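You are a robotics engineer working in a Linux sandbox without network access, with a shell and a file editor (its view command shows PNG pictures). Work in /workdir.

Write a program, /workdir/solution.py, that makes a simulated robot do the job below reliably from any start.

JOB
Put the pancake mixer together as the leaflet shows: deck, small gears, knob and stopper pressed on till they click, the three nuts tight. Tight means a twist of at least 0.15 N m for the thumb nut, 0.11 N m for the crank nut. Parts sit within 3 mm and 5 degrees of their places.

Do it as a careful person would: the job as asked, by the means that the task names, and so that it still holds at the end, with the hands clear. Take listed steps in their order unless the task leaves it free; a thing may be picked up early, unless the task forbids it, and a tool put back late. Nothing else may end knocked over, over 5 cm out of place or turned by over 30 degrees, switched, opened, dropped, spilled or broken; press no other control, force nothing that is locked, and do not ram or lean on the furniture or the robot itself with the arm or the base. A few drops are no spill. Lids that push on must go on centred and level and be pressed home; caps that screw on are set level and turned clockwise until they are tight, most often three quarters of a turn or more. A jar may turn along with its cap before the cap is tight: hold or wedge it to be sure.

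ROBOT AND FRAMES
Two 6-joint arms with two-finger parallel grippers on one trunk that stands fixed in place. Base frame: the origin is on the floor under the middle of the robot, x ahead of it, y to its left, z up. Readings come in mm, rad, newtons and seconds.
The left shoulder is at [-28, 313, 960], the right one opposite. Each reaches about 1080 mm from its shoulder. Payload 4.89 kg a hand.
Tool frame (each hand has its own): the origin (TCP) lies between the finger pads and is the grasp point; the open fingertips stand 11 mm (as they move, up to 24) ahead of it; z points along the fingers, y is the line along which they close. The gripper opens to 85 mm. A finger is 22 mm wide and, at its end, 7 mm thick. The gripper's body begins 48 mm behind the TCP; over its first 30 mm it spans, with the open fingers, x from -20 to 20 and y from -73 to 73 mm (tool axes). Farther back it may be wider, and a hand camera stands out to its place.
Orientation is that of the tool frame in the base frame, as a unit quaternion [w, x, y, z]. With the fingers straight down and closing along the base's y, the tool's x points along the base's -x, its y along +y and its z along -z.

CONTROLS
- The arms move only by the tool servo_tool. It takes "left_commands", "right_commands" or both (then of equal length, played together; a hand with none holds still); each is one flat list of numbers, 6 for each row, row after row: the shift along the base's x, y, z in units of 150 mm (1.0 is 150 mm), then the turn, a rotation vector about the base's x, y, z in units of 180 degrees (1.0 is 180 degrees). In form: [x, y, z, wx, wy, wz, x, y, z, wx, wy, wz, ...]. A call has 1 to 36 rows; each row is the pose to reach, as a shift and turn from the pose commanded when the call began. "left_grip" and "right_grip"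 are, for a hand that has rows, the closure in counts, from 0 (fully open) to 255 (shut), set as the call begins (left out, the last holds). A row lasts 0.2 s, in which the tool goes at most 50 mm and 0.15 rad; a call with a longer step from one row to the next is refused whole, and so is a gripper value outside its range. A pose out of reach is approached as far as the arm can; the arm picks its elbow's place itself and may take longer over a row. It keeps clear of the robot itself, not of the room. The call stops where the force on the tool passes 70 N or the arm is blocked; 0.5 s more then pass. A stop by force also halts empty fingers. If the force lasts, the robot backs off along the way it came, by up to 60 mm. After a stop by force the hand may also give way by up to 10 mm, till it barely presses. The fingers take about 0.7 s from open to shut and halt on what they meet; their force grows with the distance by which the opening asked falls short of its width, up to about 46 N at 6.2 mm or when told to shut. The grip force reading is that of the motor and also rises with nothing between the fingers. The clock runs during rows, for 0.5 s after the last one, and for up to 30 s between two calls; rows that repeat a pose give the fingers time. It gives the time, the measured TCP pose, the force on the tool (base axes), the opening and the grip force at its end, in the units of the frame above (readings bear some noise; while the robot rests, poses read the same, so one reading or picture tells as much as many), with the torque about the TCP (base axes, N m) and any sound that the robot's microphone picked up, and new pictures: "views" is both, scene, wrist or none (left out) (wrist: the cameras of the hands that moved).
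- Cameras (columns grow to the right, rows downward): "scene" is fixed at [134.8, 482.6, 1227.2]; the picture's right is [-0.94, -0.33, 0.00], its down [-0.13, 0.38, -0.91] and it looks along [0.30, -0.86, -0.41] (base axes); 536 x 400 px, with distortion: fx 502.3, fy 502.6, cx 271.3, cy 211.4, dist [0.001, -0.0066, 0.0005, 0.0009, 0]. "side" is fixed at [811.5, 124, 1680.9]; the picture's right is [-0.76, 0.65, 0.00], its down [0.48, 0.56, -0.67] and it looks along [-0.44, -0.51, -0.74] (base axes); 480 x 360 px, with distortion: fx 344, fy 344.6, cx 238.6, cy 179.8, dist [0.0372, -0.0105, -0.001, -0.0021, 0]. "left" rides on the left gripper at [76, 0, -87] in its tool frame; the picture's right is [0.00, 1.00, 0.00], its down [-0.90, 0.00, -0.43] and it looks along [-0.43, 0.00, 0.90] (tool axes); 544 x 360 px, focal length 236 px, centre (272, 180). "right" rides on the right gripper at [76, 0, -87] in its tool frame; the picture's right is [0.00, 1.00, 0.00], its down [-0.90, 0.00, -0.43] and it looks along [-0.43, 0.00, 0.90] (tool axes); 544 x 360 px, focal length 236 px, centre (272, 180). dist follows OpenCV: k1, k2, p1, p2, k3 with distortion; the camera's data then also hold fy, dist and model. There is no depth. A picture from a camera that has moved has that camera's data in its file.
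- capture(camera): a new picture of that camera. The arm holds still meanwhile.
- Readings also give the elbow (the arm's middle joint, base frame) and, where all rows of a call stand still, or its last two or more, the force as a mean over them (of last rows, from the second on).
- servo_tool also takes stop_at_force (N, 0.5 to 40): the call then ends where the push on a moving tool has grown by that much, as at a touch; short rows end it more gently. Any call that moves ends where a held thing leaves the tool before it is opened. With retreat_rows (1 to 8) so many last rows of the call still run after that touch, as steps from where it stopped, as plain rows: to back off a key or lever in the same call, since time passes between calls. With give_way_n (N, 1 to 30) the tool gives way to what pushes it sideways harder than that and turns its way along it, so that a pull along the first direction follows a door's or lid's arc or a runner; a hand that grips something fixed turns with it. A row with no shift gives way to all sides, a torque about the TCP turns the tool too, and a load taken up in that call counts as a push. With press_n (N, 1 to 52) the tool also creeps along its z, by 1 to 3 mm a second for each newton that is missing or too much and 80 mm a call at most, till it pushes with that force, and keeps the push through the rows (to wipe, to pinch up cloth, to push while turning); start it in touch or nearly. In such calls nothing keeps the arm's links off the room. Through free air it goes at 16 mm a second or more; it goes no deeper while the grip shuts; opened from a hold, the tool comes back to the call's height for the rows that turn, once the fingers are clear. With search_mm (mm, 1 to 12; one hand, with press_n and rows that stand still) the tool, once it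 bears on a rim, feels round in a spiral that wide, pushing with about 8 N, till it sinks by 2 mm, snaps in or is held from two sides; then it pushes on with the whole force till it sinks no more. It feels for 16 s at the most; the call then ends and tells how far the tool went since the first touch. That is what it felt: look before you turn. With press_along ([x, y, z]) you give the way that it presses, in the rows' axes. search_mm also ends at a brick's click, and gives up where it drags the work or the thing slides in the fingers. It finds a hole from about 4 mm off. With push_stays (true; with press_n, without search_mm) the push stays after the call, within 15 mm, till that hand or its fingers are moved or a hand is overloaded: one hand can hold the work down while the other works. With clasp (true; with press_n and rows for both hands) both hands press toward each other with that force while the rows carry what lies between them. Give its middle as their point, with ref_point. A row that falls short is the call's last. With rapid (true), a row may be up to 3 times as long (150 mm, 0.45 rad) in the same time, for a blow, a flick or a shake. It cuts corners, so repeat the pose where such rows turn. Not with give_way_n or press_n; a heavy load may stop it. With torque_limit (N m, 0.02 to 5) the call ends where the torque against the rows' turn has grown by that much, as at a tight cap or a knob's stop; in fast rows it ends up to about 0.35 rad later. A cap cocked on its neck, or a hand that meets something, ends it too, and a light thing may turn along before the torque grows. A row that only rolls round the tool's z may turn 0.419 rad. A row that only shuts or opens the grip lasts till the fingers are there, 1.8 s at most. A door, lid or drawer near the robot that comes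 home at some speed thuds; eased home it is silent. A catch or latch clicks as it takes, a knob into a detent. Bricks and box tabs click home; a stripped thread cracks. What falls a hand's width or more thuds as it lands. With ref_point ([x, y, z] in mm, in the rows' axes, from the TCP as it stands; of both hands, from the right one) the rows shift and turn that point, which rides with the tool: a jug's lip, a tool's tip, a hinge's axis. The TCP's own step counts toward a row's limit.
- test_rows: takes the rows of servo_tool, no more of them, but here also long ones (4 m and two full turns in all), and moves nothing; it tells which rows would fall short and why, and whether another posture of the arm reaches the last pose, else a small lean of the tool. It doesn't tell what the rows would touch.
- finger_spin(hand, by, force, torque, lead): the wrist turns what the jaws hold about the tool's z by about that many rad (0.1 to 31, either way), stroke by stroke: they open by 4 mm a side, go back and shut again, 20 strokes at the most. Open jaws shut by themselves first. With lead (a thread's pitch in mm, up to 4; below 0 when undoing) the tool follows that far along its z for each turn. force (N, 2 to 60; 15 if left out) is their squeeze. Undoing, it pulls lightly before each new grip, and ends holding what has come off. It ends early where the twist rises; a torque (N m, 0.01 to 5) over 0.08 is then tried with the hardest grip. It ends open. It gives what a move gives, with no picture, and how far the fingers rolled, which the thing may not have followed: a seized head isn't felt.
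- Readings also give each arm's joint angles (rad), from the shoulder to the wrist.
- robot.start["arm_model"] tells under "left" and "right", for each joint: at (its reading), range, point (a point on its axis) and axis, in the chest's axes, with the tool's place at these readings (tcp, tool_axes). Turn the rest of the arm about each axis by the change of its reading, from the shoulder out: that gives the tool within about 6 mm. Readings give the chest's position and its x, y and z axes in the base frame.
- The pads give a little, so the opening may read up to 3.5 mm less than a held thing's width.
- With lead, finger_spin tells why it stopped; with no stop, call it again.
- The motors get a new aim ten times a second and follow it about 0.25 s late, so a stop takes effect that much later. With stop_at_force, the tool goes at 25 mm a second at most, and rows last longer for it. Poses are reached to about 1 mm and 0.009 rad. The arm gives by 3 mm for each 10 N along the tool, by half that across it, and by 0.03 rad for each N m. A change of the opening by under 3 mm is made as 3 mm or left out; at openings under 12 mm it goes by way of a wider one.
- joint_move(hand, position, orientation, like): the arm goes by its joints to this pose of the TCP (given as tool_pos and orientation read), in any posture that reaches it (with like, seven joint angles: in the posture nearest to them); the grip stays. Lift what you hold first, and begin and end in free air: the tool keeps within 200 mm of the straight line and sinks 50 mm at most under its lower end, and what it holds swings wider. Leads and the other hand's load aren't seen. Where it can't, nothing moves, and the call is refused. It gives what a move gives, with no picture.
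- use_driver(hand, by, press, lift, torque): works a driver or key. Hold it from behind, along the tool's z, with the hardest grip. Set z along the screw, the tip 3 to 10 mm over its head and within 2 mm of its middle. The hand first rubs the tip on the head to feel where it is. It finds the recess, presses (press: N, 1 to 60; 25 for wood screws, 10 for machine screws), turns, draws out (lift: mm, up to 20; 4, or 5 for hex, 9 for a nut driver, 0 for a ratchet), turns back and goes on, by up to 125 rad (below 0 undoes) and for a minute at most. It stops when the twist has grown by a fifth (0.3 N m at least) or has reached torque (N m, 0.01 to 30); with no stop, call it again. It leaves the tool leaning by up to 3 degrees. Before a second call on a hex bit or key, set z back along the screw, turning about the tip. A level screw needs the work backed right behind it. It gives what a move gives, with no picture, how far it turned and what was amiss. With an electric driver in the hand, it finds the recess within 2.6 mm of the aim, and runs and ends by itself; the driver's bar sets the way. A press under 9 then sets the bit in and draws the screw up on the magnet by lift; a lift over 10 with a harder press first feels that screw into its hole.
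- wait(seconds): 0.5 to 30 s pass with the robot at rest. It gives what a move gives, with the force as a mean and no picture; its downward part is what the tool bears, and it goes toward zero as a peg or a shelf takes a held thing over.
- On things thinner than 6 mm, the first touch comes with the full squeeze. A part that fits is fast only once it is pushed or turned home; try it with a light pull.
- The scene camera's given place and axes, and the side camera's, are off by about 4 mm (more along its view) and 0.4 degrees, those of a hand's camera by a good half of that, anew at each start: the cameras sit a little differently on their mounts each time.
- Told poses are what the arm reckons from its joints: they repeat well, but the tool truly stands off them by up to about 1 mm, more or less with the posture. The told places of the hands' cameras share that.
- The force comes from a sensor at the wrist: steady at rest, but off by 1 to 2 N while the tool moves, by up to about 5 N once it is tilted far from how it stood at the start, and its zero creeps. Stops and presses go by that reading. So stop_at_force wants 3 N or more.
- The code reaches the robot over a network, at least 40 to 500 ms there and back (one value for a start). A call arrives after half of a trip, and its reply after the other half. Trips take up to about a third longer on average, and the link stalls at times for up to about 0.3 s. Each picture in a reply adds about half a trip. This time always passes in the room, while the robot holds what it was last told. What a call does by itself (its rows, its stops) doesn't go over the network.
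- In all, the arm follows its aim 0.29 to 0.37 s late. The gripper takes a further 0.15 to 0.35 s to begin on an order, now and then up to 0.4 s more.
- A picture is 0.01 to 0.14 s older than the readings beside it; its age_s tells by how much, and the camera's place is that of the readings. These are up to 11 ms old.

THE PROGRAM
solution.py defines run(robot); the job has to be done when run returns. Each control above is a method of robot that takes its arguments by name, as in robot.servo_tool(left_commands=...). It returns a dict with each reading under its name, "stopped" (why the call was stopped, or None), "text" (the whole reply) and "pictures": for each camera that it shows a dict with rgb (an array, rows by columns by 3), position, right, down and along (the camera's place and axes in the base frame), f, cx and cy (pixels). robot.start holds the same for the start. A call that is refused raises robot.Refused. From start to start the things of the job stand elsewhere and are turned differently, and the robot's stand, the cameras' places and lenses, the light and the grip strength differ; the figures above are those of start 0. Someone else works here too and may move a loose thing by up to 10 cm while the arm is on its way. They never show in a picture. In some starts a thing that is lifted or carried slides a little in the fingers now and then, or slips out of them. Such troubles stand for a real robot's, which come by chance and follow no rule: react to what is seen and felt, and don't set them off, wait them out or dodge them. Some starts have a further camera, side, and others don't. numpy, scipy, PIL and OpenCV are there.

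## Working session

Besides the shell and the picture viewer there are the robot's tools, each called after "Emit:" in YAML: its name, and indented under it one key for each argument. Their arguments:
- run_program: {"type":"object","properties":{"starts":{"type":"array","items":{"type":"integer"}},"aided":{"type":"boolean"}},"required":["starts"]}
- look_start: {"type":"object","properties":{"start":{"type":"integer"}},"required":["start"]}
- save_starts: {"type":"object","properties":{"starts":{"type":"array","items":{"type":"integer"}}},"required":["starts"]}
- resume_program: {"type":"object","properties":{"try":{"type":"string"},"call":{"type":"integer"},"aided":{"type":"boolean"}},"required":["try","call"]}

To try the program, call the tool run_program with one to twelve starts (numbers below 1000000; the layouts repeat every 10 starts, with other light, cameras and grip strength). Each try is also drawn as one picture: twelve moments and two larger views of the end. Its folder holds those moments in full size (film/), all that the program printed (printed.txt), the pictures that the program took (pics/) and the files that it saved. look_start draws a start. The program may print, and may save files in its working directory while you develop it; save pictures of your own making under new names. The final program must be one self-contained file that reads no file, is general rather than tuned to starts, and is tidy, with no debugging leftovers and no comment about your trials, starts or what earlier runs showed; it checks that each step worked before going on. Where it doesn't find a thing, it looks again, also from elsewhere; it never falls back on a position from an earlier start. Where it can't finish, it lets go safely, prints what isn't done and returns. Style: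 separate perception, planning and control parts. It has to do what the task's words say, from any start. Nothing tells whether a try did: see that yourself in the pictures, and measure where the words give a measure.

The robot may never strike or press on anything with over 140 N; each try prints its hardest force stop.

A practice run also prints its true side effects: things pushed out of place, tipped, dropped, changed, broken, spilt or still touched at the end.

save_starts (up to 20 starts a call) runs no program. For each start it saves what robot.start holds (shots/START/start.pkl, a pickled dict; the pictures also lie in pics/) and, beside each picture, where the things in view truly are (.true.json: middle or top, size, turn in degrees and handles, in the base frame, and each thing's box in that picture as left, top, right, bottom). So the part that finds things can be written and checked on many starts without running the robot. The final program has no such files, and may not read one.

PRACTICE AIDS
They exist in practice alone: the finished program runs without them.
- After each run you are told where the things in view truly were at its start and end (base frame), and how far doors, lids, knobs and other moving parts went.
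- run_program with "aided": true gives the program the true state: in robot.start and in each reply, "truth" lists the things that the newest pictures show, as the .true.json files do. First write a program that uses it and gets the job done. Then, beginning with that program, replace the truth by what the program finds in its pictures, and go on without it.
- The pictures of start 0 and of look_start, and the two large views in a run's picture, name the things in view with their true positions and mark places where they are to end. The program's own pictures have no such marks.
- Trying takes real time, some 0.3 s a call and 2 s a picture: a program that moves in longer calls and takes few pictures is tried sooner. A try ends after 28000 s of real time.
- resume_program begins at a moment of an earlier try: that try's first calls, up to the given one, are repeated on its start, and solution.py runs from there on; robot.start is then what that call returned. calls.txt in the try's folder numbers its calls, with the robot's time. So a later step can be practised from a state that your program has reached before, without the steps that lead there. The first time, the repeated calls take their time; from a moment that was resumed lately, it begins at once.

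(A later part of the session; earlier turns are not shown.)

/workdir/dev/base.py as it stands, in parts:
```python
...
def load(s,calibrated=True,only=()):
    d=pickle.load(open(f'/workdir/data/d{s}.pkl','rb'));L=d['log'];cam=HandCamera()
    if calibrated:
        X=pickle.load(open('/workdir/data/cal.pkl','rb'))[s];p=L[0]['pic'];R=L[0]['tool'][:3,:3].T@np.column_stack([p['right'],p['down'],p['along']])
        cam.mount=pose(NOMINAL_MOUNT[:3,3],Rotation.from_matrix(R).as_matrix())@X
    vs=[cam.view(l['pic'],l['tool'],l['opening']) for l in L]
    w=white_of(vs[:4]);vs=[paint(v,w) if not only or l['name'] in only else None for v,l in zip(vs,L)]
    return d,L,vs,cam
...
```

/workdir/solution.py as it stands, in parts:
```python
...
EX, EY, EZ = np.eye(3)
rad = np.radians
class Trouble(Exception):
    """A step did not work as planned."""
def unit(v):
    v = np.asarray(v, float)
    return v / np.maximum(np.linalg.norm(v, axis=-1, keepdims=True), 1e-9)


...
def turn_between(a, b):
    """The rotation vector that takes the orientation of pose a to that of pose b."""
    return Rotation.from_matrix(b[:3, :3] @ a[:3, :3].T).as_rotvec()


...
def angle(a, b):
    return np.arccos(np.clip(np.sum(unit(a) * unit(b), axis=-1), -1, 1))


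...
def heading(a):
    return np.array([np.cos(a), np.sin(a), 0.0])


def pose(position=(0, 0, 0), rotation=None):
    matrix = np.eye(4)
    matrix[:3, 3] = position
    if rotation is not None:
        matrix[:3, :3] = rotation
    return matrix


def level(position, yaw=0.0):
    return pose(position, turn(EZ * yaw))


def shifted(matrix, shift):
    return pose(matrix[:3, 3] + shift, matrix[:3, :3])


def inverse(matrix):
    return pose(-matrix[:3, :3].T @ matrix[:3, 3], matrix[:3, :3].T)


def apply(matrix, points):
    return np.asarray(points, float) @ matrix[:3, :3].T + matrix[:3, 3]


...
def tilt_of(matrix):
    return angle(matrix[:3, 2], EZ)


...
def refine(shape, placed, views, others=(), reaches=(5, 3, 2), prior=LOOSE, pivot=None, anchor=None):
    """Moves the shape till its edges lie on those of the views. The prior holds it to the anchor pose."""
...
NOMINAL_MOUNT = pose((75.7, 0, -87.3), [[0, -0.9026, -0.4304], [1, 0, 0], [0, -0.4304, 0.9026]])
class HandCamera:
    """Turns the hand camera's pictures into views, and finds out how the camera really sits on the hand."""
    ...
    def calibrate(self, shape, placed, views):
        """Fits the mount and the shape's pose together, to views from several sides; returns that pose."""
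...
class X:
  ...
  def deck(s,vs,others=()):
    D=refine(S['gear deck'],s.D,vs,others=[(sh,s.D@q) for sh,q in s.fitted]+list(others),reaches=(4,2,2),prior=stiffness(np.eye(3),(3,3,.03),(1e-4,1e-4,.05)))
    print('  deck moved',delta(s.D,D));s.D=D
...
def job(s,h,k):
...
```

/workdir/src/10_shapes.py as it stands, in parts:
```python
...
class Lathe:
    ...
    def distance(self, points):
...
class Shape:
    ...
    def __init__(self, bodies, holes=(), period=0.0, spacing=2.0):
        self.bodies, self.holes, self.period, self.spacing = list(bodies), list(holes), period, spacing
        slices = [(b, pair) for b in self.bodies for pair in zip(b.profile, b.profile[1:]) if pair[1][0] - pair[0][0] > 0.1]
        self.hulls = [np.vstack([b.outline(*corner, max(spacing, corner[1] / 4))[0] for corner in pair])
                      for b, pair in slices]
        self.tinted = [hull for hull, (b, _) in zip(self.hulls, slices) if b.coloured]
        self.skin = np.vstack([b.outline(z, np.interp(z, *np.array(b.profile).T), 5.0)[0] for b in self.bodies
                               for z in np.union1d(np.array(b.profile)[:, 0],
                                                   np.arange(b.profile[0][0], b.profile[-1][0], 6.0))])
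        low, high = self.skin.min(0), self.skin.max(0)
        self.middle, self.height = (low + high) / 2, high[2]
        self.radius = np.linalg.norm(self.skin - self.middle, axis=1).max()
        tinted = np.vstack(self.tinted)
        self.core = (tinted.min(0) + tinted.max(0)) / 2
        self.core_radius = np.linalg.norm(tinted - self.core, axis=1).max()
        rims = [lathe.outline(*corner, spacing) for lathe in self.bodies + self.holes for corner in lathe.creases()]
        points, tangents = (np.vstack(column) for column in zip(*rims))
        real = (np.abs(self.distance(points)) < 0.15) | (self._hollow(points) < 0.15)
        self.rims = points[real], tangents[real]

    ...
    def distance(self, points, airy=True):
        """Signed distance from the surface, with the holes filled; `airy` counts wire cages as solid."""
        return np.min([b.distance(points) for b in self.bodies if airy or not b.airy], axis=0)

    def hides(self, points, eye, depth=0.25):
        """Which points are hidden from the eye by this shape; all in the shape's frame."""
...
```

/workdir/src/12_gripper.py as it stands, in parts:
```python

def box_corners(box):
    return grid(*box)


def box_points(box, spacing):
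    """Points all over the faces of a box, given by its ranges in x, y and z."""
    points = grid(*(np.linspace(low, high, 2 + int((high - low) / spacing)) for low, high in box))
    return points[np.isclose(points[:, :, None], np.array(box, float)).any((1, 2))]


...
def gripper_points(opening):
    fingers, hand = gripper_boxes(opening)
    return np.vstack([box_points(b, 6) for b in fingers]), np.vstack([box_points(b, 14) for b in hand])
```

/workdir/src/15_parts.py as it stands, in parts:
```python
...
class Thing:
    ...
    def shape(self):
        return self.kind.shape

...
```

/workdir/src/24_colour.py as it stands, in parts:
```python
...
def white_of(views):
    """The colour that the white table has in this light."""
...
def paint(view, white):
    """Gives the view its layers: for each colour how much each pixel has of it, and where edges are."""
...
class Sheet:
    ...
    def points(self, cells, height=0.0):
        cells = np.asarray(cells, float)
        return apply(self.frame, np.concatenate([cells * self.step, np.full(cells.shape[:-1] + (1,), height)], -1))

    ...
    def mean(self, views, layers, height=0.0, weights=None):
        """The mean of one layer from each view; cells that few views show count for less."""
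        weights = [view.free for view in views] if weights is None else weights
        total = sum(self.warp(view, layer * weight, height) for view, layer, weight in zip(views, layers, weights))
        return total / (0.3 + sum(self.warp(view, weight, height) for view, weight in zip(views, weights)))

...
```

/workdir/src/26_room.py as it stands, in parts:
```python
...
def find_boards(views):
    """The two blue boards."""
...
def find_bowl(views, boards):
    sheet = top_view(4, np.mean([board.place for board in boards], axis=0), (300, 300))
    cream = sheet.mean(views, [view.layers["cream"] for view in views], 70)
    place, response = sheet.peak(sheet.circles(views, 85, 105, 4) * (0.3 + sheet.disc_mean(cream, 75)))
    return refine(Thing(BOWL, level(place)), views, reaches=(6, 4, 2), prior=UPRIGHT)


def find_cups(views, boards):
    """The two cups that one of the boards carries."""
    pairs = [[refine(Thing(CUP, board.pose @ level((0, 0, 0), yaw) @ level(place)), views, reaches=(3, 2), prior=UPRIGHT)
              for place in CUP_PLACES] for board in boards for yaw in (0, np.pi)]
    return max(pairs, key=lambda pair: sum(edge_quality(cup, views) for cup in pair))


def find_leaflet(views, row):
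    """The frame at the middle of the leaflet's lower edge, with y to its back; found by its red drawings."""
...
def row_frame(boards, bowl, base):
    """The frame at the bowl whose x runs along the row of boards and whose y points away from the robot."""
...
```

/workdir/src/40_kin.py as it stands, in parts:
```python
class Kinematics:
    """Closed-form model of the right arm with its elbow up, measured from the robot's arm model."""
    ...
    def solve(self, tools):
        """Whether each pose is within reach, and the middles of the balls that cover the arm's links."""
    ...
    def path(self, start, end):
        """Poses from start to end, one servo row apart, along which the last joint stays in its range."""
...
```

```bash
cd /workdir
python3 - <<'E'
p='/workdir/src/40_kin.py';s=open(p).read()
if 'Planning' not in s:
    s='''
# ======================================================================================
# Planning: reach, clearance and routes
# ======================================================================================

'''+s
open(p,'w').write(s)
E
cat > src/42_scene.py <<'E'


class Scene:
    """All that is known to stand on or near the table."""
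    ARM_RADIUS = 58.0
    CLUTTER_BEHIND, CLUTTER_HEIGHT = 85.0, 190.0

    def __init__(self):
        self.things, self.leaflet, self.row, self.idle_arm = [], None, None, np.zeros((0, 3))

    def of(self, kind, fitted=None):
        return [thing for thing in self.things if thing.kind is kind and fitted in (None, thing.fitted)]

    def but(self, *things):
        return [thing for thing in self.things if thing not in things]

    def room_distance(self, points):
        """The distance from the table, the leaflet and the idle arm."""
        found = points[..., 2] - TABLE
        if self.leaflet is not None:
            x, y, z = np.moveaxis(apply(inverse(self.leaflet), points), -1, 0)
            front = z * np.sin(LEAFLET_LEAN) - y * np.cos(LEAFLET_LEAN)
            found = np.minimum(found, np.max([front, np.abs(x) - LEAFLET_HALF, z - LEAFLET_HEIGHT], 0) - 6)
        if len(self.idle_arm) and points[..., 1].max() > self.idle_arm[:, 1].min() - 200:
            found = np.minimum(found, np.linalg.norm(points[..., None, :] - self.idle_arm, axis=-1).min(-1) - 100)
        return found

    def clutter_distance(self, points):
        """The distance from the strip beside the leaflet, where things stand that are not part of the job."""
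        if self.leaflet is None:
            return np.full(points.shape[:-1], np.inf)
        depth = (points - self.leaflet[:3, 3]) @ self.row[:3, 1]
        return np.maximum(self.CLUTTER_BEHIND - depth, points[..., 2] - TABLE - self.CLUTTER_HEIGHT)

    def clearance(self, points, skip=(), enough=30.0):
        """The least distance of the points from everything but the things to skip."""
        least = min(self.room_distance(points).min(), enough)
        for thing in self.but(*skip):
            local = apply(inverse(thing.pose), points)
            near = np.all(np.abs(local - thing.shape.middle) < thing.shape.half_size + max(least, 0), axis=1)
            if near.any():
                least = min(least, thing.shape.distance(local[near]).min())
        return least


@dataclass
class Load:
    """A part in the hand, with its pose in the tool frame."""
    kind: Kind
    held: np.ndarray
    width: float

    def at(self, tool):
        return Thing(self.kind, tool @ self.held)


class Planner:
    """Chooses poses and routes for the right hand that are within reach and clear of the scene."""

    def __init__(self, kinematics, scene):
        self.kinematics, self.scene = kinematics, scene

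    def room(self, tool, opening, skip=(), load=None):
        """The room that fingers and load have; the rest of hand and arm must keep some way further off."""
        reachable, links = self.kinematics.solve(tool)
        if not reachable:
            return -np.inf
        scene = self.scene
        fingers, hand = (apply(tool, points) for points in gripper_points(round(opening)))
        if load:
            fingers = np.vstack([fingers, apply(tool @ load.held, load.kind.shape.skin)])
        arm = min(scene.clearance(links, skip, 200), scene.clutter_distance(links).min()) - scene.ARM_RADIUS
        return min(arm - 8, scene.clearance(hand, skip, 40) - 4, scene.clutter_distance(hand).min(),
                   scene.clearance(fingers, skip))

    def raised(self, tool, height):
        """The pose lifted to a height, and drawn in towards the robot if need be to stay within reach."""
        inward = unit(np.r_[(self.kinematics.base - tool[:3, 3])[:2], 0])
        for pull in (0, 20, -20, 45, -45, 80, 120, 180):
            above = shifted(tool, max(height - tool[2, 3], 0) * EZ + pull * inward)
            if self.kinematics.solve(above)[0]:
                break
        return above

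    def route(self, start, goal, opening, load=None):
        """The legs of the lowest clear way from start to goal, each a list of poses one servo row apart."""
        def room_along(begin, leg):
            between = [shifted(b, (a[:3, 3] - b[:3, 3]) / 2) for a, b in zip([begin] + leg, leg)]
            return min(self.room(tool, opening, load=load) for tool in leg + between)

        at_start, at_goal = (min(self.room(tool, opening, load=load), 12) - 3 for tool in (start, goal))
        straight = self.kinematics.path(start, goal)
        if room_along(start, straight) > 18:
            return [straight]
        for height in np.arange(max(start[2, 3], goal[2, 3]), TABLE + 460, 25):
            stops = [start, self.raised(start, height), self.raised(goal, height), goal]
            legs = [self.kinematics.path(a, b) for a, b in zip(stops, stops[1:])]
            if all(room_along(stops[i], legs[i]) >= need for i, need in ((1, 18), (2, at_goal), (0, at_start))):
                return [leg for a, leg in zip(stops, legs) if not np.allclose(a, leg[-1], atol=1e-3)]
        raise Trouble("there is no clear way for the arm")

    def viewpoints(self, mount, now, target, distance, count, spread=12.0, leans=(0.0, 0.35, 0.7), skip=()):
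        """Tool poses from which the camera sees the target from different sides, in a handy order."""
        kinematics = self.kinematics
        outward = np.arctan2(*(target - kinematics.base)[1::-1])
        probes = target + spread * np.vstack([EZ * 0, EX, -EX, EY, -EY])
        screens = [thing for thing in self.scene.but(*skip) if thing.kind is not BOARD and thing.distance(target) < 200]
        options = []
        for lean, side, roll, more in itertools.product(leans, (0, 1.6, -1.6), np.arange(-2.7, 2.8, 0.45), (0, 45, 100)):
            if lean or not side:
                direction, position = np.sin(lean) * heading(outward + side) - np.cos(lean) * EZ, target
                for _ in range(3):
                    tool = kinematics.tool(position, direction, roll)
                    position = target - tool[:3, :3] @ apply(mount, (0, -0.06 * distance, distance + more))
                options.append((0.004 * more + 0.25 * lean + 0.02 * abs(roll), kinematics.tool(position, direction, roll)))
        costs, tools = (np.array(column) for column in zip(*options))
        eyes = (tools @ mount)[:, :3, 3]
        rays = unit(eyes - target)
        costs += np.where(kinematics.solve(tools)[0], 2 * np.maximum(angle(rays, EZ) - 0.75, 0), np.inf)
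        chosen, apart, checked = [], np.full(len(tools), 0.8), set()
        while len(chosen) < count and np.isfinite(costs).any():
            best = np.argmin(costs - apart)
            if best in checked:
                chosen.append(tools[best])
                costs[best], apart = np.inf, np.minimum(apart, angle(rays, rays[best]))
            elif self.room(tools[best], OPEN) < 20:
                costs[best] = np.inf
            else:
                costs[best] += np.any([thing.hides(probes, eyes[best]) for thing in screens] or [[0]], 0).mean()
                checked.add(best)
        chosen.sort(key=kinematics.roll)
        if chosen and abs(kinematics.roll(now) - kinematics.roll(chosen[0])) > abs(kinematics.roll(now) - kinematics.roll(chosen[-1])):
            chosen.reverse()
        return chosen
E
python3 - <<'E'
p='/workdir/src/10_shapes.py';s=open(p).read()
s=s.replace("self.middle, self.height = (low + high) / 2, high[2]","self.middle, self.half_size, self.height = (low + high) / 2, (high - low) / 2, high[2]")
open(p,'w').write(s)
p='/workdir/src/12_gripper.py';s=open(p).read()
s=s.replace("def box_corners(box):","OPEN = 85.0\n\n\ndef box_corners(box):",1).replace("box_points(b, 6) for b in fingers","box_points(b, 4 if i % 4 < 2 else 8) for i, b in enumerate(fingers)")
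open(p,'w').write(s)
E
cat > src/60_arm.py <<'E'

# ======================================================================================
# Control: the arm
# ======================================================================================


def pose_in(reading, side):
    w, x, y, z = reading[side + "_orientation"]
    return pose(reading[side + "_tool_pos"], Rotation.from_quat([x, y, z, w]).as_matrix())


def rows_from(origin, tools):
    return [float(value) for tool in tools
            for value in np.r_[(tool[:3, 3] - origin[:3, 3]) / 150, turn_between(origin, tool) / np.pi]]


def counts_for(opening):
    return int(np.interp(opening, (0, 8.4, 18.4, 24.8, 32.4, 45.2, 54.8, 72.4, 85), (255, 230, 200, 180, 160, 120, 90, 40, 0)))


class Arm:
    """Moves the right hand, and keeps its newest readings and what the microphone has heard."""

    def __init__(self, robot):
        self.robot, self.reading, self.sounds = robot, robot.start, []
        self.kinematics, self.camera, self.white = Kinematics(robot.start), HandCamera(), None

    @property
    def tool(self):
        return pose_in(self.reading, "right")

    @property
    def opening(self):
        return self.reading["right_opening"]

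    @property
    def force(self):
        return np.array(self.reading["right_force"])

    def servo(self, rows, grip=None, **options):
        """One call of the servo; returns why it stopped early, if it did."""
        if grip is not None:
            options["right_grip"] = counts_for(grip)
        try:
            self.reading = self.robot.servo_tool(right_commands=rows, **options)
        except self.robot.Refused as refusal:
            raise Trouble(f"the robot refused a move: {refusal}") from refusal
        self.sounds += [line for line in self.reading["text"].splitlines() if "heard" in line]
        return self.reading["stopped"]

    def stay(self, rows=1, **options):
        return self.servo([0.0] * 6 * rows, **options)

    def grip(self, opening):
        self.stay(grip=opening)

    def follow(self, legs, **options):
        """Plays the legs of a route, with a short rest at each corner; returns why it stopped early, if it did."""
        tools = [tool for leg in legs for tool in leg + leg[-1:] * 2][:-1]
        while tools:
            origin = self.tool
            turns = np.cumsum([np.linalg.norm(turn_between(a, b)) for a, b in zip([origin] + tools, tools)])
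            count = min(36, int(np.sum(turns < 2.9)))
            stopped = self.servo(rows_from(origin, tools[:count]), **options)
            if stopped:
                return stopped
            if np.linalg.norm(self.tool[:3, 3] - tools[count - 1][:3, 3]) > 6:
                return "the hand fell short of its aim"
            tools = tools[count:]
        return None

    def move(self, goal, **options):
        return self.follow([self.kinematics.path(self.tool, goal)], **options)

    def look(self):
        self.stay(views="wrist")
        view = self.camera.view(self.reading["pictures"]["right"], self.tool, self.opening)
        return view if self.white is None else paint(view, self.white)

    def park_left(self):
        """Takes the left hand out of the way; returns points along that arm."""
        origin = pose_in(self.reading, "left")
        above = shifted(origin, max(TABLE + 380 - origin[2, 3], 0) * EZ)
        aside = pose((380, 560, TABLE + 440), origin[:3, :3])
        tools = [shifted(a, share * (b - a)[:3, 3]) for a, b, count in ((origin, above, 5), (above, aside, 26))
                 for share in np.arange(1, count + 1) / count]
        self.reading = self.robot.servo_tool(left_commands=rows_from(origin, tools))
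        hand = pose_in(self.reading, "left")
        joints = [hand[:3, 3], apply(hand, (0, 0, -280)), np.array(self.reading["left_elbow"])]
        return np.vstack([np.linspace(a, b, 5) for a, b in zip(joints, joints[1:])])
E
cat > src/62_eyes.py <<'E'

# ======================================================================================
# Control: looking around
# ======================================================================================


class Lookout:
    """Takes the camera to where it sees well, and keeps the scene up to date."""

    def __init__(self, arm, planner):
        self.arm, self.planner, self.scene = arm, planner, planner.scene

    def travel(self, goal, load=None, grip=None):
        """Goes to a pose by a clear route."""
        legs = self.planner.route(self.arm.tool, goal, max(self.arm.opening, grip or 0), load)
        stopped = self.arm.follow(legs, grip=grip) if legs else None
        if stopped:
            raise Trouble(f"a move was cut short: {stopped}")

    def views_around(self, target, distance, count, **how):
        views = []
        for tool in self.planner.viewpoints(self.arm.camera.mount, self.arm.tool, target, distance, count, **how):
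            try:
                self.travel(tool, grip=OPEN)
            except Trouble:
                continue
            views.append(self.arm.look())
        return views

    def sweep(self, radius, lean, roll, bearings):
        """Views from high up, on an arc around the arm's shoulder."""
        kinematics, views = self.arm.kinematics, []
        for bearing in rad(bearings):
            position = np.r_[(kinematics.base + radius * heading(bearing))[:2], TABLE + 390]
            self.travel(kinematics.tool(position, np.sin(lean) * heading(bearing) - np.cos(lean) * EZ, roll), grip=OPEN)
            views.append(self.arm.look())
        return views

    def find_furniture(self):
        """Finds the boards, the bowl and the leaflet."""
        arm, scene = self.arm, self.scene
        arm.move(self.planner.raised(arm.tool, TABLE + 390), grip=OPEN)
        views = self.sweep(400, 0.0, -0.3, (-50, -15, 20, 55)) + self.sweep(620, 0.25, -0.2, (55, 33, 11, -11, -33))
        arm.white = white_of(views)
        boards = find_boards([paint(view, arm.white) for view in views])
        if len(boards) < 2:
            views += self.sweep(520, 0.5, -0.2, (-65, -35, -5, 25, 55))
            boards = find_boards(views)
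        if len(boards) < 2:
            raise Trouble("the two boards were not found")
        bowl = find_bowl(views, boards)
        scene.things = boards + [bowl]
        scene.row = row_frame(boards, bowl, arm.kinematics.base)
        scene.leaflet = find_leaflet(views, scene.row)
        return views
E
cat > dev/e9.py <<'E'
import pickle,time
np.set_printoptions(precision=2,suppress=True,linewidth=200)
NAMES={'mixer bowl':BOWL,'gear deck':DECK,'filler stopper':STOPPER,'wire beater':BEATER,'small gear':SMALL_GEAR,'large gear wheel':LARGE_GEAR,'gear cover':COVER,'thumb nut':THUMB_NUT,'crank arm':CRANK,'crank nut':CRANK_NUT,'crank knob':KNOB}
LOG=[];TAG=['survey',None];TRUTH={}
_look=Arm.look
def look(self):
    v=_look(self);r=self.reading
    LOG.append(dict(name=TAG[0],thing=TAG[1],pic=r['pictures']['right'],tool=self.tool,opening=self.opening,truth=r['truth']))
    for t in r['truth']: TRUTH[(t['name'],tuple(t['centre']))]=t
    return v
Arm.look=look
_travel=Lookout.travel
def travel(self,*a,**k):
    try: _travel(self,*a,**k)
    except Trouble as e: print('TROUBLE',TAG[0],e,a[0][:3,3],a[0][:3,2],self.arm.tool[:3,3],[l[:200] for l in self.arm.reading['text'].split('\n') if 'reach' in l]);raise
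Lookout.travel=travel
def run(robot):
    arm=Arm(robot);scene=Scene();pl=Planner(arm.kinematics,scene);eyes=Lookout(arm,pl);scene.idle_arm=arm.park_left()
    try:
        views=eyes.find_furniture();bowl=scene.of(BOWL)[0];things=list(TRUTH.values())
        for t in things:
            k=NAMES.get(t['name'])
            if k and k is not BOWL:
                T=level([0,0,0],rad(t['yaw']));T=shifted(T,t['centre']-apply(T,k.shape.middle));scene.things.append(Thing(k,T));t['thing']=scene.things[-1]
        scene.things+=find_cups(views,scene.of(BOARD))
        TAG[0]='deck';deck=scene.of(DECK)[0];vs=eyes.views_around(deck.place,250,7,leans=(0,.45),skip=[deck])
        d=arm.camera.calibrate(refine(deck,vs,reaches=(8,5)),vs);print('cal',len(vs),d.pose[:3,3],np.degrees(tilt_of(d.pose)),arm.camera.mount[:3,3]-NOMINAL_MOUNT[:3,3])
        for i,b in enumerate(sorted(scene.of(BOARD),key=lambda b:np.linalg.norm(b.place-deck.place))):
            TAG[0]='board'
            for c in ((-1,-1),(-1,1),(1,1),(1,-1)):
                eyes.views_around(b.place+scene.row[:3,:2]@np.array(c)*60+[0,0,10],290,1)
        for t in sorted([t for t in things if 'thing' in t],key=lambda t:t['centre'][1]):
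            th=t.pop('thing');TAG[:]=t['name'],t
            eyes.views_around(th.place if not t['tilt'] else np.array(t['centre']),150+1.1*th.shape.radius,3,skip=[th])
        TAG[:]='bowl',None;eyes.views_around(bowl.place+[0,0,45],250,3,skip=[bowl]);print('time',arm.reading['time_s'])
    finally:
        for t in TRUTH.values(): t.pop('thing',None)
        pickle.dump(dict(log=LOG,things=things,mount=arm.camera.mount,start={a:b for a,b in robot.start.items() if a!='pictures'}),open('log.pkl','wb'))
E
cat src/*.py dev/e9.py > solution.py; python3 -c "import solution"
```

```text
(no output)
```

Emit:
run_program:
  starts: [20,29]
  aided: true

```text
start 20: the program ran to its end; ended at 340 s after 136 calls; force stops 0; side effects: none; picture: runs/012_start20/film.png
truly, at the start (base frame, mm): mixer bowl middle [429.0, -407.0, 792.0], turned -101.0 degrees; wire beater middle [624.0, -718.0, 756.0], turned -82.0 degrees; wire beater middle [344.0, -844.0, 802.0], turned -84.0 degrees; large gear wheel middle [544.0, -244.0, 774.0], turned 21.0 degrees; gear cover middle [346.0, -622.0, 767.0], turned -135.0 degrees; crank arm middle [507.0, -861.0, 762.0], turned -92.0 degrees; gear deck middle [528.0, -71.0, 785.0], turned 63.0 degrees; small gear middle [342.0, -14.0, 755.0], turned -117.0 degrees; small gear middle [355.0, -129.0, 755.0], turned 115.0 degrees; thumb nut middle [417.0, -756.0, 757.0], turned 124.0 degrees; thumb nut middle [401.0, -820.0, 757.0], turned -27.0 degrees; crank nut middle [462.0, -591.0, 757.0], turned 17.0 degrees; crank knob middle [481.0, -749.0, 764.0], turned 135.0 degrees; filler stopper middle [461.0, -257.0, 760.0], turned -154.0 degrees; plastic board middle [439.0, -720.0, 762.0], turned -90.0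 degrees; plastic board middle [438.0, -147.0, 744.0], turned -94.0 degrees
truly, at the end (base frame, mm): mixer bowl middle [429.0, -407.0, 792.0], turned -101.0 degrees; wire beater middle [624.0, -718.0, 756.0], turned -82.0 degrees; wire beater middle [344.0, -844.0, 802.0], turned -84.0 degrees; large gear wheel middle [544.0, -244.0, 774.0], turned 21.0 degrees; gear cover middle [346.0, -622.0, 767.0], turned -135.0 degrees; crank arm middle [507.0, -861.0, 762.0], turned -92.0 degrees; gear deck middle [528.0, -71.0, 785.0], turned 63.0 degrees; small gear middle [342.0, -14.0, 755.0], turned -117.0 degrees; small gear middle [355.0, -129.0, 755.0], turned 115.0 degrees; thumb nut middle [417.0, -756.0, 757.0], turned 124.0 degrees; thumb nut middle [401.0, -820.0, 757.0], turned -27.0 degrees; crank nut middle [415.0, -643.0, 757.0], turned 23.0 degrees; crank knob middle [481.0, -749.0, 764.0], turned 135.0 degrees; filler stopper middle [461.0, -257.0, 760.0], turned -154.0 degrees; leaflet middle [700.0, -456.0, 873.0], turned -91.0 degrees; plastic board middle [439.0, -720.0, 762.0], turned -90.0 degrees
cal 7 [525.42 -72.72 748.05] 5.474536351988426 [-0.89 -0.41  1.74]
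time 340.1

start 29: the program ran to its end; ended at 322 s after 137 calls; force stops 0; side effects: none; picture: runs/012_start29/film.png
truly, at the start (base frame, mm): mixer bowl middle [726.0, -105.0, 792.0], turned -31.0 degrees; wire beater middle [948.0, -408.0, 802.0], turned -79.0 degrees; wire beater middle [995.0, -173.0, 793.0], turned 85.0 degrees; large gear wheel middle [704.0, 119.0, 769.0], turned 154.0 degrees; gear cover middle [813.0, -320.0, 767.0], turned 108.0 degrees; crank arm middle [1076.0, -327.0, 763.0], turned 124.0 degrees; gear deck middle [484.0, 211.0, 785.0], turned -149.0 degrees; small gear middle [348.0, 84.0, 751.0], turned -114.0 degrees; small gear middle [601.0, 16.0, 755.0], turned -124.0 degrees; thumb nut middle [937.0, -482.0, 757.0], turned -117.0 degrees; thumb nut middle [969.0, -287.0, 757.0], turned -14.0 degrees; crank nut middle [1017.0, -393.0, 757.0], turned -40.0 degrees; crank knob middle [901.0, -441.0, 764.0], turned 19.0 degrees; filler stopper middle [496.0, 16.0, 760.0], turned -166.0 degrees; plastic board middle [523.0, 98.0, 744.0], turned -45.0 degrees; leaflet middle [894.0, 136.0, 873.0], turned -46.0 degrees
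truly, at the end (base frame, mm): mixer bowl middle [726.0, -105.0, 792.0], turned -31.0 degrees; wire beater middle [948.0, -408.0, 802.0], turned -79.0 degrees; wire beater middle [995.0, -173.0, 793.0], turned 85.0 degrees; large gear wheel middle [704.0, 119.0, 769.0], turned 154.0 degrees; gear cover middle [813.0, -320.0, 767.0], turned 108.0 degrees; crank arm middle [1076.0, -327.0, 763.0], turned 124.0 degrees; gear deck middle [484.0, 211.0, 785.0], turned -149.0 degrees; small gear middle [348.0, 84.0, 751.0], turned -114.0 degrees; small gear middle [601.0, 16.0, 755.0], turned -124.0 degrees; thumb nut middle [937.0, -482.0, 757.0], turned -117.0 degrees; thumb nut middle [969.0, -287.0, 757.0], turned -14.0 degrees; crank nut middle [1017.0, -393.0, 757.0], turned -40.0 degrees; crank knob middle [901.0, -441.0, 764.0], turned 19.0 degrees; filler stopper middle [496.0, 16.0, 760.0], turned -166.0 degrees; plastic board middle [926.0, -305.0, 762.0], turned -45.0 degrees; leaflet middle [894.0, 136.0, 873.0], turned -46.0 degrees
cal 7 [484.17 211.6  748.78] 0.06525297660585404 [ 1.3  -2.6  -2.68]
time 321.9
```

Emit:
run_program:
  starts: [21,22,23,24,25,26,27,28]
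  aided: true

```text
start 21: the program ran to its end; ended at 314 s after 136 calls; force stops 0; side effects: none; picture: runs/013_start21/film.png
truly, at the start (base frame, mm): mixer bowl middle [467.0, -539.0, 792.0], turned 174.0 degrees; wire beater middle [336.0, -728.0, 802.0], turned -97.0 degrees; wire beater middle [529.0, -795.0, 802.0], turned -90.0 degrees; large gear wheel middle [322.0, -330.0, 774.0], turned -145.0 degrees; gear cover middle [356.0, -875.0, 767.0], turned -77.0 degrees; crank arm middle [508.0, -943.0, 763.0], turned -64.0 degrees; gear deck middle [510.0, -129.0, 785.0], turned 61.0 degrees; small gear middle [424.0, -298.0, 755.0], turned 149.0 degrees; small gear middle [356.0, -177.0, 755.0], turned -99.0 degrees; thumb nut middle [556.0, -704.0, 757.0], turned -6.0 degrees; crank nut middle [573.0, -859.0, 753.0], turned 160.0 degrees; crank knob middle [588.0, -906.0, 752.0], turned -84.0 degrees; filler stopper middle [497.0, -279.0, 760.0], turned -133.0 degrees; plastic board middle [446.0, -232.0, 744.0], turned -99.0 degrees; plastic board middle [439.0, -820.0, 762.0], turned -90.0 degrees
truly, at the end (base frame, mm): mixer bowl middle [467.0, -539.0, 792.0], turned 174.0 degrees; wire beater middle [336.0, -728.0, 802.0], turned -97.0 degrees; wire beater middle [529.0, -795.0, 802.0], turned -90.0 degrees; large gear wheel middle [322.0, -330.0, 774.0], turned -145.0 degrees; gear cover middle [356.0, -875.0, 767.0], turned -77.0 degrees; crank arm middle [508.0, -943.0, 763.0], turned -64.0 degrees; gear deck middle [510.0, -129.0, 785.0], turned 61.0 degrees; small gear middle [424.0, -298.0, 755.0], turned 149.0 degrees; small gear middle [356.0, -177.0, 755.0], turned -99.0 degrees; thumb nut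 middle [556.0, -704.0, 757.0], turned -6.0 degrees; crank nut middle [573.0, -859.0, 753.0], turned 160.0 degrees; crank knob middle [588.0, -906.0, 752.0], turned -84.0 degrees; filler stopper middle [497.0, -279.0, 760.0], turned -133.0 degrees; plastic board middle [439.0, -820.0, 762.0], turned -90.0 degrees; leaflet middle [740.0, -531.0, 873.0], turned -89.0 degrees; plastic board middle [446.0, -232.0, 744.0], turned -99.0 degrees
cal 7 [ 510.02 -129.26  748.65] 0.032360911810640644 [ 1.98 -1.76  1.1 ]
time 314.3

start 22: the program ran to its end; ended at 377 s after 136 calls; force stops 0; side effects: none; picture: runs/013_start22/film.png
truly, at the start (base frame, mm): mixer bowl middle [528.0, -470.0, 792.0], turned -166.0 degrees; wire beater middle [672.0, -833.0, 756.0], turned -89.0 degrees; wire beater middle [551.0, -955.0, 756.0], turned -5.0 degrees; large gear wheel middle [363.0, -284.0, 769.0], turned 55.0 degrees; gear cover middle [402.0, -732.0, 767.0], turned -86.0 degrees; crank arm middle [442.0, -920.0, 758.0], turned 2.0 degrees; gear deck middle [560.0, -136.0, 785.0], turned -93.0 degrees; small gear middle [447.0, -262.0, 755.0], turned -92.0 degrees; small gear middle [382.0, -83.0, 751.0], turned -96.0 degrees; thumb nut middle [605.0, -737.0, 757.0], turned -92.0 degrees; thumb nut middle [472.0, -736.0, 757.0], turned 62.0 degrees; crank nut middle [545.0, -718.0, 757.0], turned 41.0 degrees; crank knob middle [503.0, -639.0, 764.0], turned -57.0 degrees; filler stopper middle [512.0, -262.0, 760.0], turned -4.0 degrees; plastic board middle [512.0, -155.0, 744.0], turned -96.0 degrees; plastic board middle [483.0, -767.0, 762.0], turned -86.0 degrees
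truly, at the end (base frame, mm): mixer bowl middle [528.0, -470.0, 792.0], turned -166.0 degrees; wire beater middle [672.0, -833.0, 756.0], turned -89.0 degrees; wire beater middle [551.0, -955.0, 756.0], turned -5.0 degrees; large gear wheel middle [363.0, -284.0, 769.0], turned 55.0 degrees; gear cover middle [402.0, -732.0, 767.0], turned -86.0 degrees; crank arm middle [442.0, -920.0, 758.0], turned 2.0 degrees; gear deck middle [560.0, -136.0, 785.0], turned -93.0 degrees; small gear middle [447.0, -262.0, 755.0], turned -92.0 degrees; small gear middle [382.0, -83.0, 751.0], turned -96.0 degrees; thumb nut middle [605.0, -737.0, 757.0], turned -92.0 degrees; thumb nut middle [472.0, -736.0, 757.0], turned 62.0 degrees; crank nut middle [545.0, -718.0, 757.0], turned 41.0 degrees; crank knob middle [503.0, -639.0, 764.0], turned -57.0 degrees; filler stopper middle [512.0, -262.0, 760.0], turned -4.0 degrees; leaflet middle [803.0, -498.0, 873.0], turned -96.0 degrees; plastic board middle [483.0, -767.0, 762.0], turned -86.0 degrees
cal 7 [ 558.83 -135.53  748.57] 0.17920259129047783 [0.39 0.11 0.53]
time 376.4

start 23: the program ran to its end; ended at 308 s after 135 calls; force stops 0; side effects: none; picture: runs/013_start23/film.png
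truly, at the start (base frame, mm): mixer bowl middle [577.0, -442.0, 792.0], turned -2.0 degrees; wire beater middle [579.0, -620.0, 802.0], turned -90.0 degrees; wire beater middle [677.0, -820.0, 756.0], turned 102.0 degrees; large gear wheel middle [394.0, -295.0, 765.0], turned -24.0 degrees; gear cover middle [362.0, -632.0, 764.0], turned -90.0 degrees; crank arm middle [490.0, -862.0, 762.0], turned 77.0 degrees; gear deck middle [522.0, -3.0, 784.0], turned -15.0 degrees; small gear middle [370.0, -8.0, 755.0], turned 81.0 degrees; small gear middle [377.0, -191.0, 755.0], turned 78.0 degrees; thumb nut middle [436.0, -636.0, 757.0], turned -9.0 degrees; thumb nut middle [445.0, -728.0, 757.0], turned -123.0 degrees; crank nut middle [503.0, -697.0, 757.0], turned 65.0 degrees; crank knob middle [635.0, -721.0, 753.0], turned -104.0 degrees; filler stopper middle [445.0, -136.0, 760.0], turned 25.0 degrees; plastic board middle [471.0, -144.0, 744.0], turned -96.0 degrees; plastic board middle [489.0, -720.0, 762.0], turned -90.0 degrees
truly, at the end (base frame, mm): mixer bowl middle [577.0, -442.0, 792.0], turned -2.0 degrees; wire beater middle [579.0, -620.0, 802.0], turned -90.0 degrees; wire beater middle [677.0, -820.0, 756.0], turned 102.0 degrees; large gear wheel middle [394.0, -295.0, 765.0], turned -24.0 degrees; gear cover middle [362.0, -632.0, 764.0], turned -90.0 degrees; crank arm middle [490.0, -862.0, 762.0], turned 77.0 degrees; gear deck middle [522.0, -3.0, 784.0], turned -15.0 degrees; small gear middle [370.0, -8.0, 755.0], turned 81.0 degrees; small gear middle [377.0, -191.0, 755.0], turned 78.0 degrees; thumb nut middle [436.0, -636.0, 757.0], turned -9.0 degrees; thumb nut middle [445.0, -728.0, 757.0], turned -123.0 degrees;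 crank nut middle [503.0, -697.0, 757.0], turned 65.0 degrees; crank knob middle [635.0, -721.0, 753.0], turned -104.0 degrees; filler stopper middle [445.0, -136.0, 760.0], turned 25.0 degrees; leaflet middle [793.0, -442.0, 873.0], turned -88.0 degrees; plastic board middle [471.0, -144.0, 744.0], turned -96.0 degrees
cal 7 [521.66  -7.55 748.6 ] 6.281073238510925 [-3.26 -0.14  1.6 ]
time 307.9

start 24: the program ran to its end; ended at 300 s after 135 calls; force stops 0; side effects: none; picture: runs/013_start24/film.png
truly, at the start (base frame, mm): mixer bowl middle [532.0, -438.0, 792.0], turned -102.0 degrees; wire beater middle [680.0, -705.0, 793.0], turned -67.0 degrees; wire beater middle [417.0, -835.0, 802.0], turned 58.0 degrees; large gear wheel middle [517.0, -278.0, 774.0], turned 159.0 degrees; gear cover middle [436.0, -701.0, 767.0], turned -173.0 degrees; crank arm middle [639.0, -767.0, 763.0], turned 167.0 degrees; gear deck middle [667.0, -78.0, 783.0], turned -102.0 degrees; small gear middle [424.0, -7.0, 751.0], turned 59.0 degrees; small gear middle [522.0, -175.0, 755.0], turned -121.0 degrees; thumb nut middle [560.0, -681.0, 757.0], turned 139.0 degrees; thumb nut middle [561.0, -576.0, 751.0], turned -3.0 degrees; crank nut middle [487.0, -863.0, 753.0], turned 77.0 degrees; crank knob middle [688.0, -861.0, 752.0], turned 93.0 degrees; filler stopper middle [630.0, -229.0, 760.0], turned -7.0 degrees; plastic board middle [539.0, -149.0, 744.0], turned -98.0 degrees; plastic board middle [539.0, -720.0, 762.0], turned -90.0 degrees
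truly, at the end (base frame, mm): mixer bowl middle [532.0, -438.0, 792.0], turned -102.0 degrees; wire beater middle [680.0, -705.0, 793.0], turned -67.0 degrees; wire beater middle [417.0, -835.0, 802.0], turned 58.0 degrees; large gear wheel middle [517.0, -278.0, 774.0], turned 159.0 degrees; gear cover middle [436.0, -701.0, 767.0], turned -173.0 degrees; crank arm middle [639.0, -767.0, 763.0], turned 167.0 degrees; gear deck middle [667.0, -78.0, 783.0], turned -102.0 degrees; small gear middle [424.0, -7.0, 751.0], turned 59.0 degrees; small gear middle [522.0, -175.0, 755.0], turned -121.0 degrees; thumb nut middle [560.0, -681.0, 757.0], turned 139.0 degrees; thumb nut middle [561.0, -576.0, 751.0], turned -3.0 degrees; crank nut middle [487.0, -863.0, 753.0], turned 77.0 degrees; crank knob middle [688.0, -861.0, 752.0], turned 93.0 degrees; filler stopper middle [630.0, -229.0, 760.0], turned -7.0 degrees; plastic board middle [539.0, -720.0, 762.0], turned -90.0 degrees; leaflet middle [851.0, -466.0, 873.0], turned -80.0 degrees
cal 7 [664.3  -78.65 746.36] 4.908574188188008 [-2.01 -0.86  3.54]
time 299.8

start 25: the program ran to its end; ended at 343 s after 134 calls; force stops 0; side effects: none; picture: runs/013_start25/film.png
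truly, at the start (base frame, mm): mixer bowl middle [609.0, -483.0, 792.0], turned 163.0 degrees; wire beater middle [819.0, -700.0, 756.0], turned 120.0 degrees; wire beater middle [662.0, -757.0, 802.0], turned 154.0 degrees; large gear wheel middle [516.0, -309.0, 769.0], turned 162.0 degrees; gear cover middle [566.0, -756.0, 767.0], turned -83.0 degrees; crank arm middle [620.0, -883.0, 763.0], turned 160.0 degrees; gear deck middle [774.0, -100.0, 783.0], turned 174.0 degrees; small gear middle [552.0, -94.0, 755.0], turned -88.0 degrees; small gear middle [521.0, -171.0, 751.0], turned -37.0 degrees; thumb nut middle [622.0, -677.0, 757.0], turned 82.0 degrees; thumb nut middle [759.0, -883.0, 757.0], turned 56.0 degrees; crank nut middle [529.0, -913.0, 753.0], turned 27.0 degrees; crank knob middle [717.0, -806.0, 764.0], turned -6.0 degrees; filler stopper middle [521.0, -230.0, 756.0], turned 50.0 degrees; plastic board middle [654.0, -190.0, 744.0], turned -88.0 degrees; plastic board middle [648.0, -786.0, 762.0], turned -83.0 degrees
truly, at the end (base frame, mm): mixer bowl middle [609.0, -483.0, 792.0], turned 163.0 degrees; wire beater middle [819.0, -700.0, 756.0], turned 120.0 degrees; wire beater middle [662.0, -757.0, 802.0], turned 154.0 degrees; large gear wheel middle [516.0, -309.0, 769.0], turned 162.0 degrees; gear cover middle [566.0, -756.0, 767.0], turned -83.0 degrees; crank arm middle [620.0, -883.0, 763.0], turned 160.0 degrees; gear deck middle [774.0, -100.0, 783.0], turned 174.0 degrees; small gear middle [552.0, -94.0, 755.0], turned -88.0 degrees; small gear middle [521.0, -171.0, 751.0], turned -37.0 degrees; thumb nut middle [622.0, -677.0, 757.0], turned 82.0 degrees; thumb nut middle [759.0, -883.0, 757.0], turned 56.0 degrees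; crank nut middle [529.0, -913.0, 753.0], turned 27.0 degrees; crank knob middle [648.0, -807.0, 764.0], turned -6.0 degrees; filler stopper middle [521.0, -230.0, 756.0], turned 50.0 degrees; plastic board middle [648.0, -786.0, 762.0], turned -83.0 degrees; leaflet middle [927.0, -446.0, 873.0], turned -97.0 degrees
cal 7 [ 771.7  -101.16  746.27] 4.958121222053626 [ 0.66 -0.25 -1.75]
time 343.0

start 26: the program ran to its end; ended at 333 s after 135 calls; force stops 0; side effects: none; picture: runs/013_start26/film.png
truly, at the start (base frame, mm): mixer bowl middle [402.0, -555.0, 792.0], turned -174.0 degrees; wire beater middle [463.0, -951.0, 802.0], turned -75.0 degrees; wire beater middle [629.0, -778.0, 756.0], turned 97.0 degrees; large gear wheel middle [359.0, -350.0, 774.0], turned -89.0 degrees; gear cover middle [358.0, -754.0, 767.0], turned 95.0 degrees; crank arm middle [457.0, -870.0, 763.0], turned -90.0 degrees; gear deck middle [501.0, -250.0, 785.0], turned 171.0 degrees; small gear middle [312.0, -117.0, 751.0], turned -17.0 degrees; small gear middle [453.0, -401.0, 751.0], turned -179.0 degrees; thumb nut middle [518.0, -838.0, 757.0], turned 179.0 degrees; thumb nut middle [574.0, -896.0, 750.0], turned 62.0 degrees; crank nut middle [307.0, -926.0, 753.0], turned 26.0 degrees; crank knob middle [461.0, -790.0, 764.0], turned -145.0 degrees; filler stopper middle [326.0, -265.0, 760.0], turned 135.0 degrees; plastic board middle [441.0, -253.0, 744.0], turned -89.0 degrees; plastic board middle [439.0, -820.0, 762.0], turned -90.0 degrees
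truly, at the end (base frame, mm): mixer bowl middle [402.0, -555.0, 792.0], turned -174.0 degrees; wire beater middle [463.0, -951.0, 802.0], turned -75.0 degrees; wire beater middle [629.0, -778.0, 756.0], turned 97.0 degrees; large gear wheel middle [359.0, -350.0, 774.0], turned -89.0 degrees; gear cover middle [358.0, -754.0, 767.0], turned 95.0 degrees; crank arm middle [457.0, -870.0, 763.0], turned -90.0 degrees; gear deck middle [501.0, -250.0, 785.0], turned 171.0 degrees; small gear middle [312.0, -117.0, 751.0], turned -17.0 degrees; small gear middle [453.0, -401.0, 751.0], turned -179.0 degrees; thumb nut middle [518.0, -838.0, 757.0], turned 179.0 degrees; thumb nut middle [574.0, -896.0, 750.0], turned 62.0 degrees; crank nut middle [307.0, -926.0, 753.0], turned 26.0 degrees; crank knob middle [461.0, -790.0, 764.0], turned -145.0 degrees; filler stopper middle [326.0, -265.0, 760.0], turned 135.0 degrees; leaflet middle [727.0, -531.0, 873.0], turned -94.0 degrees; plastic board middle [441.0, -253.0, 744.0], turned -89.0 degrees
cal 7 [ 501.21 -249.68  748.59] 0.1337898131135534 [ 1.05  2.36 -1.63]
time 333.1

start 27: the program ran to its end; ended at 315 s after 135 calls; force stops 0; side effects: none; picture: runs/013_start27/film.png
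truly, at the start (base frame, mm): mixer bowl middle [412.0, -462.0, 792.0], turned 132.0 degrees; wire beater middle [482.0, -644.0, 802.0], turned 128.0 degrees; wire beater middle [565.0, -703.0, 802.0], turned 91.0 degrees; large gear wheel middle [315.0, -261.0, 774.0], turned -102.0 degrees; gear cover middle [375.0, -731.0, 767.0], turned -86.0 degrees; crank arm middle [477.0, -815.0, 763.0], turned -86.0 degrees; gear deck middle [499.0, -80.0, 785.0], turned 31.0 degrees; small gear middle [309.0, -192.0, 751.0], turned 0.0 degrees; small gear middle [421.0, -274.0, 755.0], turned 72.0 degrees; thumb nut middle [555.0, -799.0, 757.0], turned -133.0 degrees; thumb nut middle [436.0, -892.0, 757.0], turned -51.0 degrees; crank nut middle [338.0, -912.0, 754.0], turned -8.0 degrees; crank knob middle [462.0, -715.0, 764.0], turned 102.0 degrees; filler stopper middle [526.0, -270.0, 760.0], turned 162.0 degrees; plastic board middle [444.0, -166.0, 744.0], turned -93.0 degrees; plastic board middle [456.0, -766.0, 762.0], turned -86.0 degrees
truly, at the end (base frame, mm): mixer bowl middle [412.0, -462.0, 792.0], turned 132.0 degrees; wire beater middle [482.0, -644.0, 802.0], turned 128.0 degrees; wire beater middle [565.0, -703.0, 802.0], turned 91.0 degrees; large gear wheel middle [315.0, -261.0, 774.0], turned -102.0 degrees; gear cover middle [375.0, -731.0, 767.0], turned -86.0 degrees; crank arm middle [477.0, -815.0, 763.0], turned -86.0 degrees; gear deck middle [499.0, -80.0, 785.0], turned 31.0 degrees; small gear middle [309.0, -192.0, 751.0], turned 0.0 degrees; small gear middle [421.0, -274.0, 755.0], turned 72.0 degrees; thumb nut middle [555.0, -799.0, 757.0], turned -133.0 degrees; thumb nut middle [436.0, -892.0, 757.0], turned -51.0 degrees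; crank nut middle [338.0, -912.0, 754.0], turned -8.0 degrees; crank knob middle [462.0, -715.0, 764.0], turned 102.0 degrees; filler stopper middle [526.0, -270.0, 760.0], turned 162.0 degrees; leaflet middle [732.0, -493.0, 873.0], turned -81.0 degrees; plastic board middle [456.0, -766.0, 762.0], turned -86.0 degrees
cal 7 [499.24 -80.14 748.38] 0.06257916138681069 [-0.95  1.52  1.98]
time 314.9

start 28: the program ran to its end; ended at 343 s after 135 calls; force stops 0; side effects: none; picture: runs/013_start28/film.png
truly, at the start (base frame, mm): mixer bowl middle [484.0, -484.0, 792.0], turned 97.0 degrees; wire beater middle [599.0, -692.0, 802.0], turned -97.0 degrees; wire beater middle [489.0, -844.0, 802.0], turned -86.0 degrees; large gear wheel middle [424.0, -290.0, 774.0], turned 160.0 degrees; gear cover middle [425.0, -733.0, 767.0], turned -97.0 degrees; crank arm middle [511.0, -913.0, 763.0], turned 167.0 degrees; gear deck middle [532.0, -111.0, 785.0], turned -159.0 degrees; small gear middle [496.0, -280.0, 755.0], turned 100.0 degrees; small gear middle [335.0, -142.0, 746.0], turned 38.0 degrees; thumb nut middle [512.0, -771.0, 757.0], turned 26.0 degrees; thumb nut middle [594.0, -895.0, 757.0], turned -169.0 degrees; crank nut middle [366.0, -891.0, 757.0], turned -163.0 degrees; crank knob middle [544.0, -822.0, 764.0], turned 25.0 degrees; filler stopper middle [593.0, -342.0, 756.0], turned -177.0 degrees; plastic board middle [483.0, -191.0, 744.0], turned -93.0 degrees; plastic board middle [498.0, -781.0, 762.0], turned -97.0 degrees
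truly, at the end (base frame, mm): mixer bowl middle [484.0, -484.0, 792.0], turned 97.0 degrees; wire beater middle [599.0, -692.0, 802.0], turned -97.0 degrees; wire beater middle [489.0, -844.0, 802.0], turned -86.0 degrees; large gear wheel middle [422.0, -215.0, 774.0], turned 153.0 degrees; gear cover middle [425.0, -733.0, 767.0], turned -97.0 degrees; crank arm middle [511.0, -913.0, 763.0], turned 167.0 degrees; gear deck middle [532.0, -111.0, 785.0], turned -159.0 degrees; small gear middle [496.0, -280.0, 755.0], turned 100.0 degrees; small gear middle [335.0, -142.0, 746.0], turned 38.0 degrees; thumb nut middle [512.0, -771.0, 757.0], turned 26.0 degrees; thumb nut middle [594.0, -895.0, 757.0], turned -169.0 degrees; crank nut middle [366.0, -891.0, 757.0], turned -163.0 degrees; crank knob middle [544.0, -822.0, 764.0], turned 25.0 degrees; filler stopper middle [593.0, -342.0, 756.0], turned -176.0 degrees; leaflet middle [800.0, -448.0, 873.0], turned -86.0 degrees; plastic board middle [498.0, -781.0, 762.0], turned -97.0 degrees
cal 7 [ 533.3  -110.91  748.75] 0.16759680412538058 [ 0.82  0.17 -0.88]
time 342.7
```

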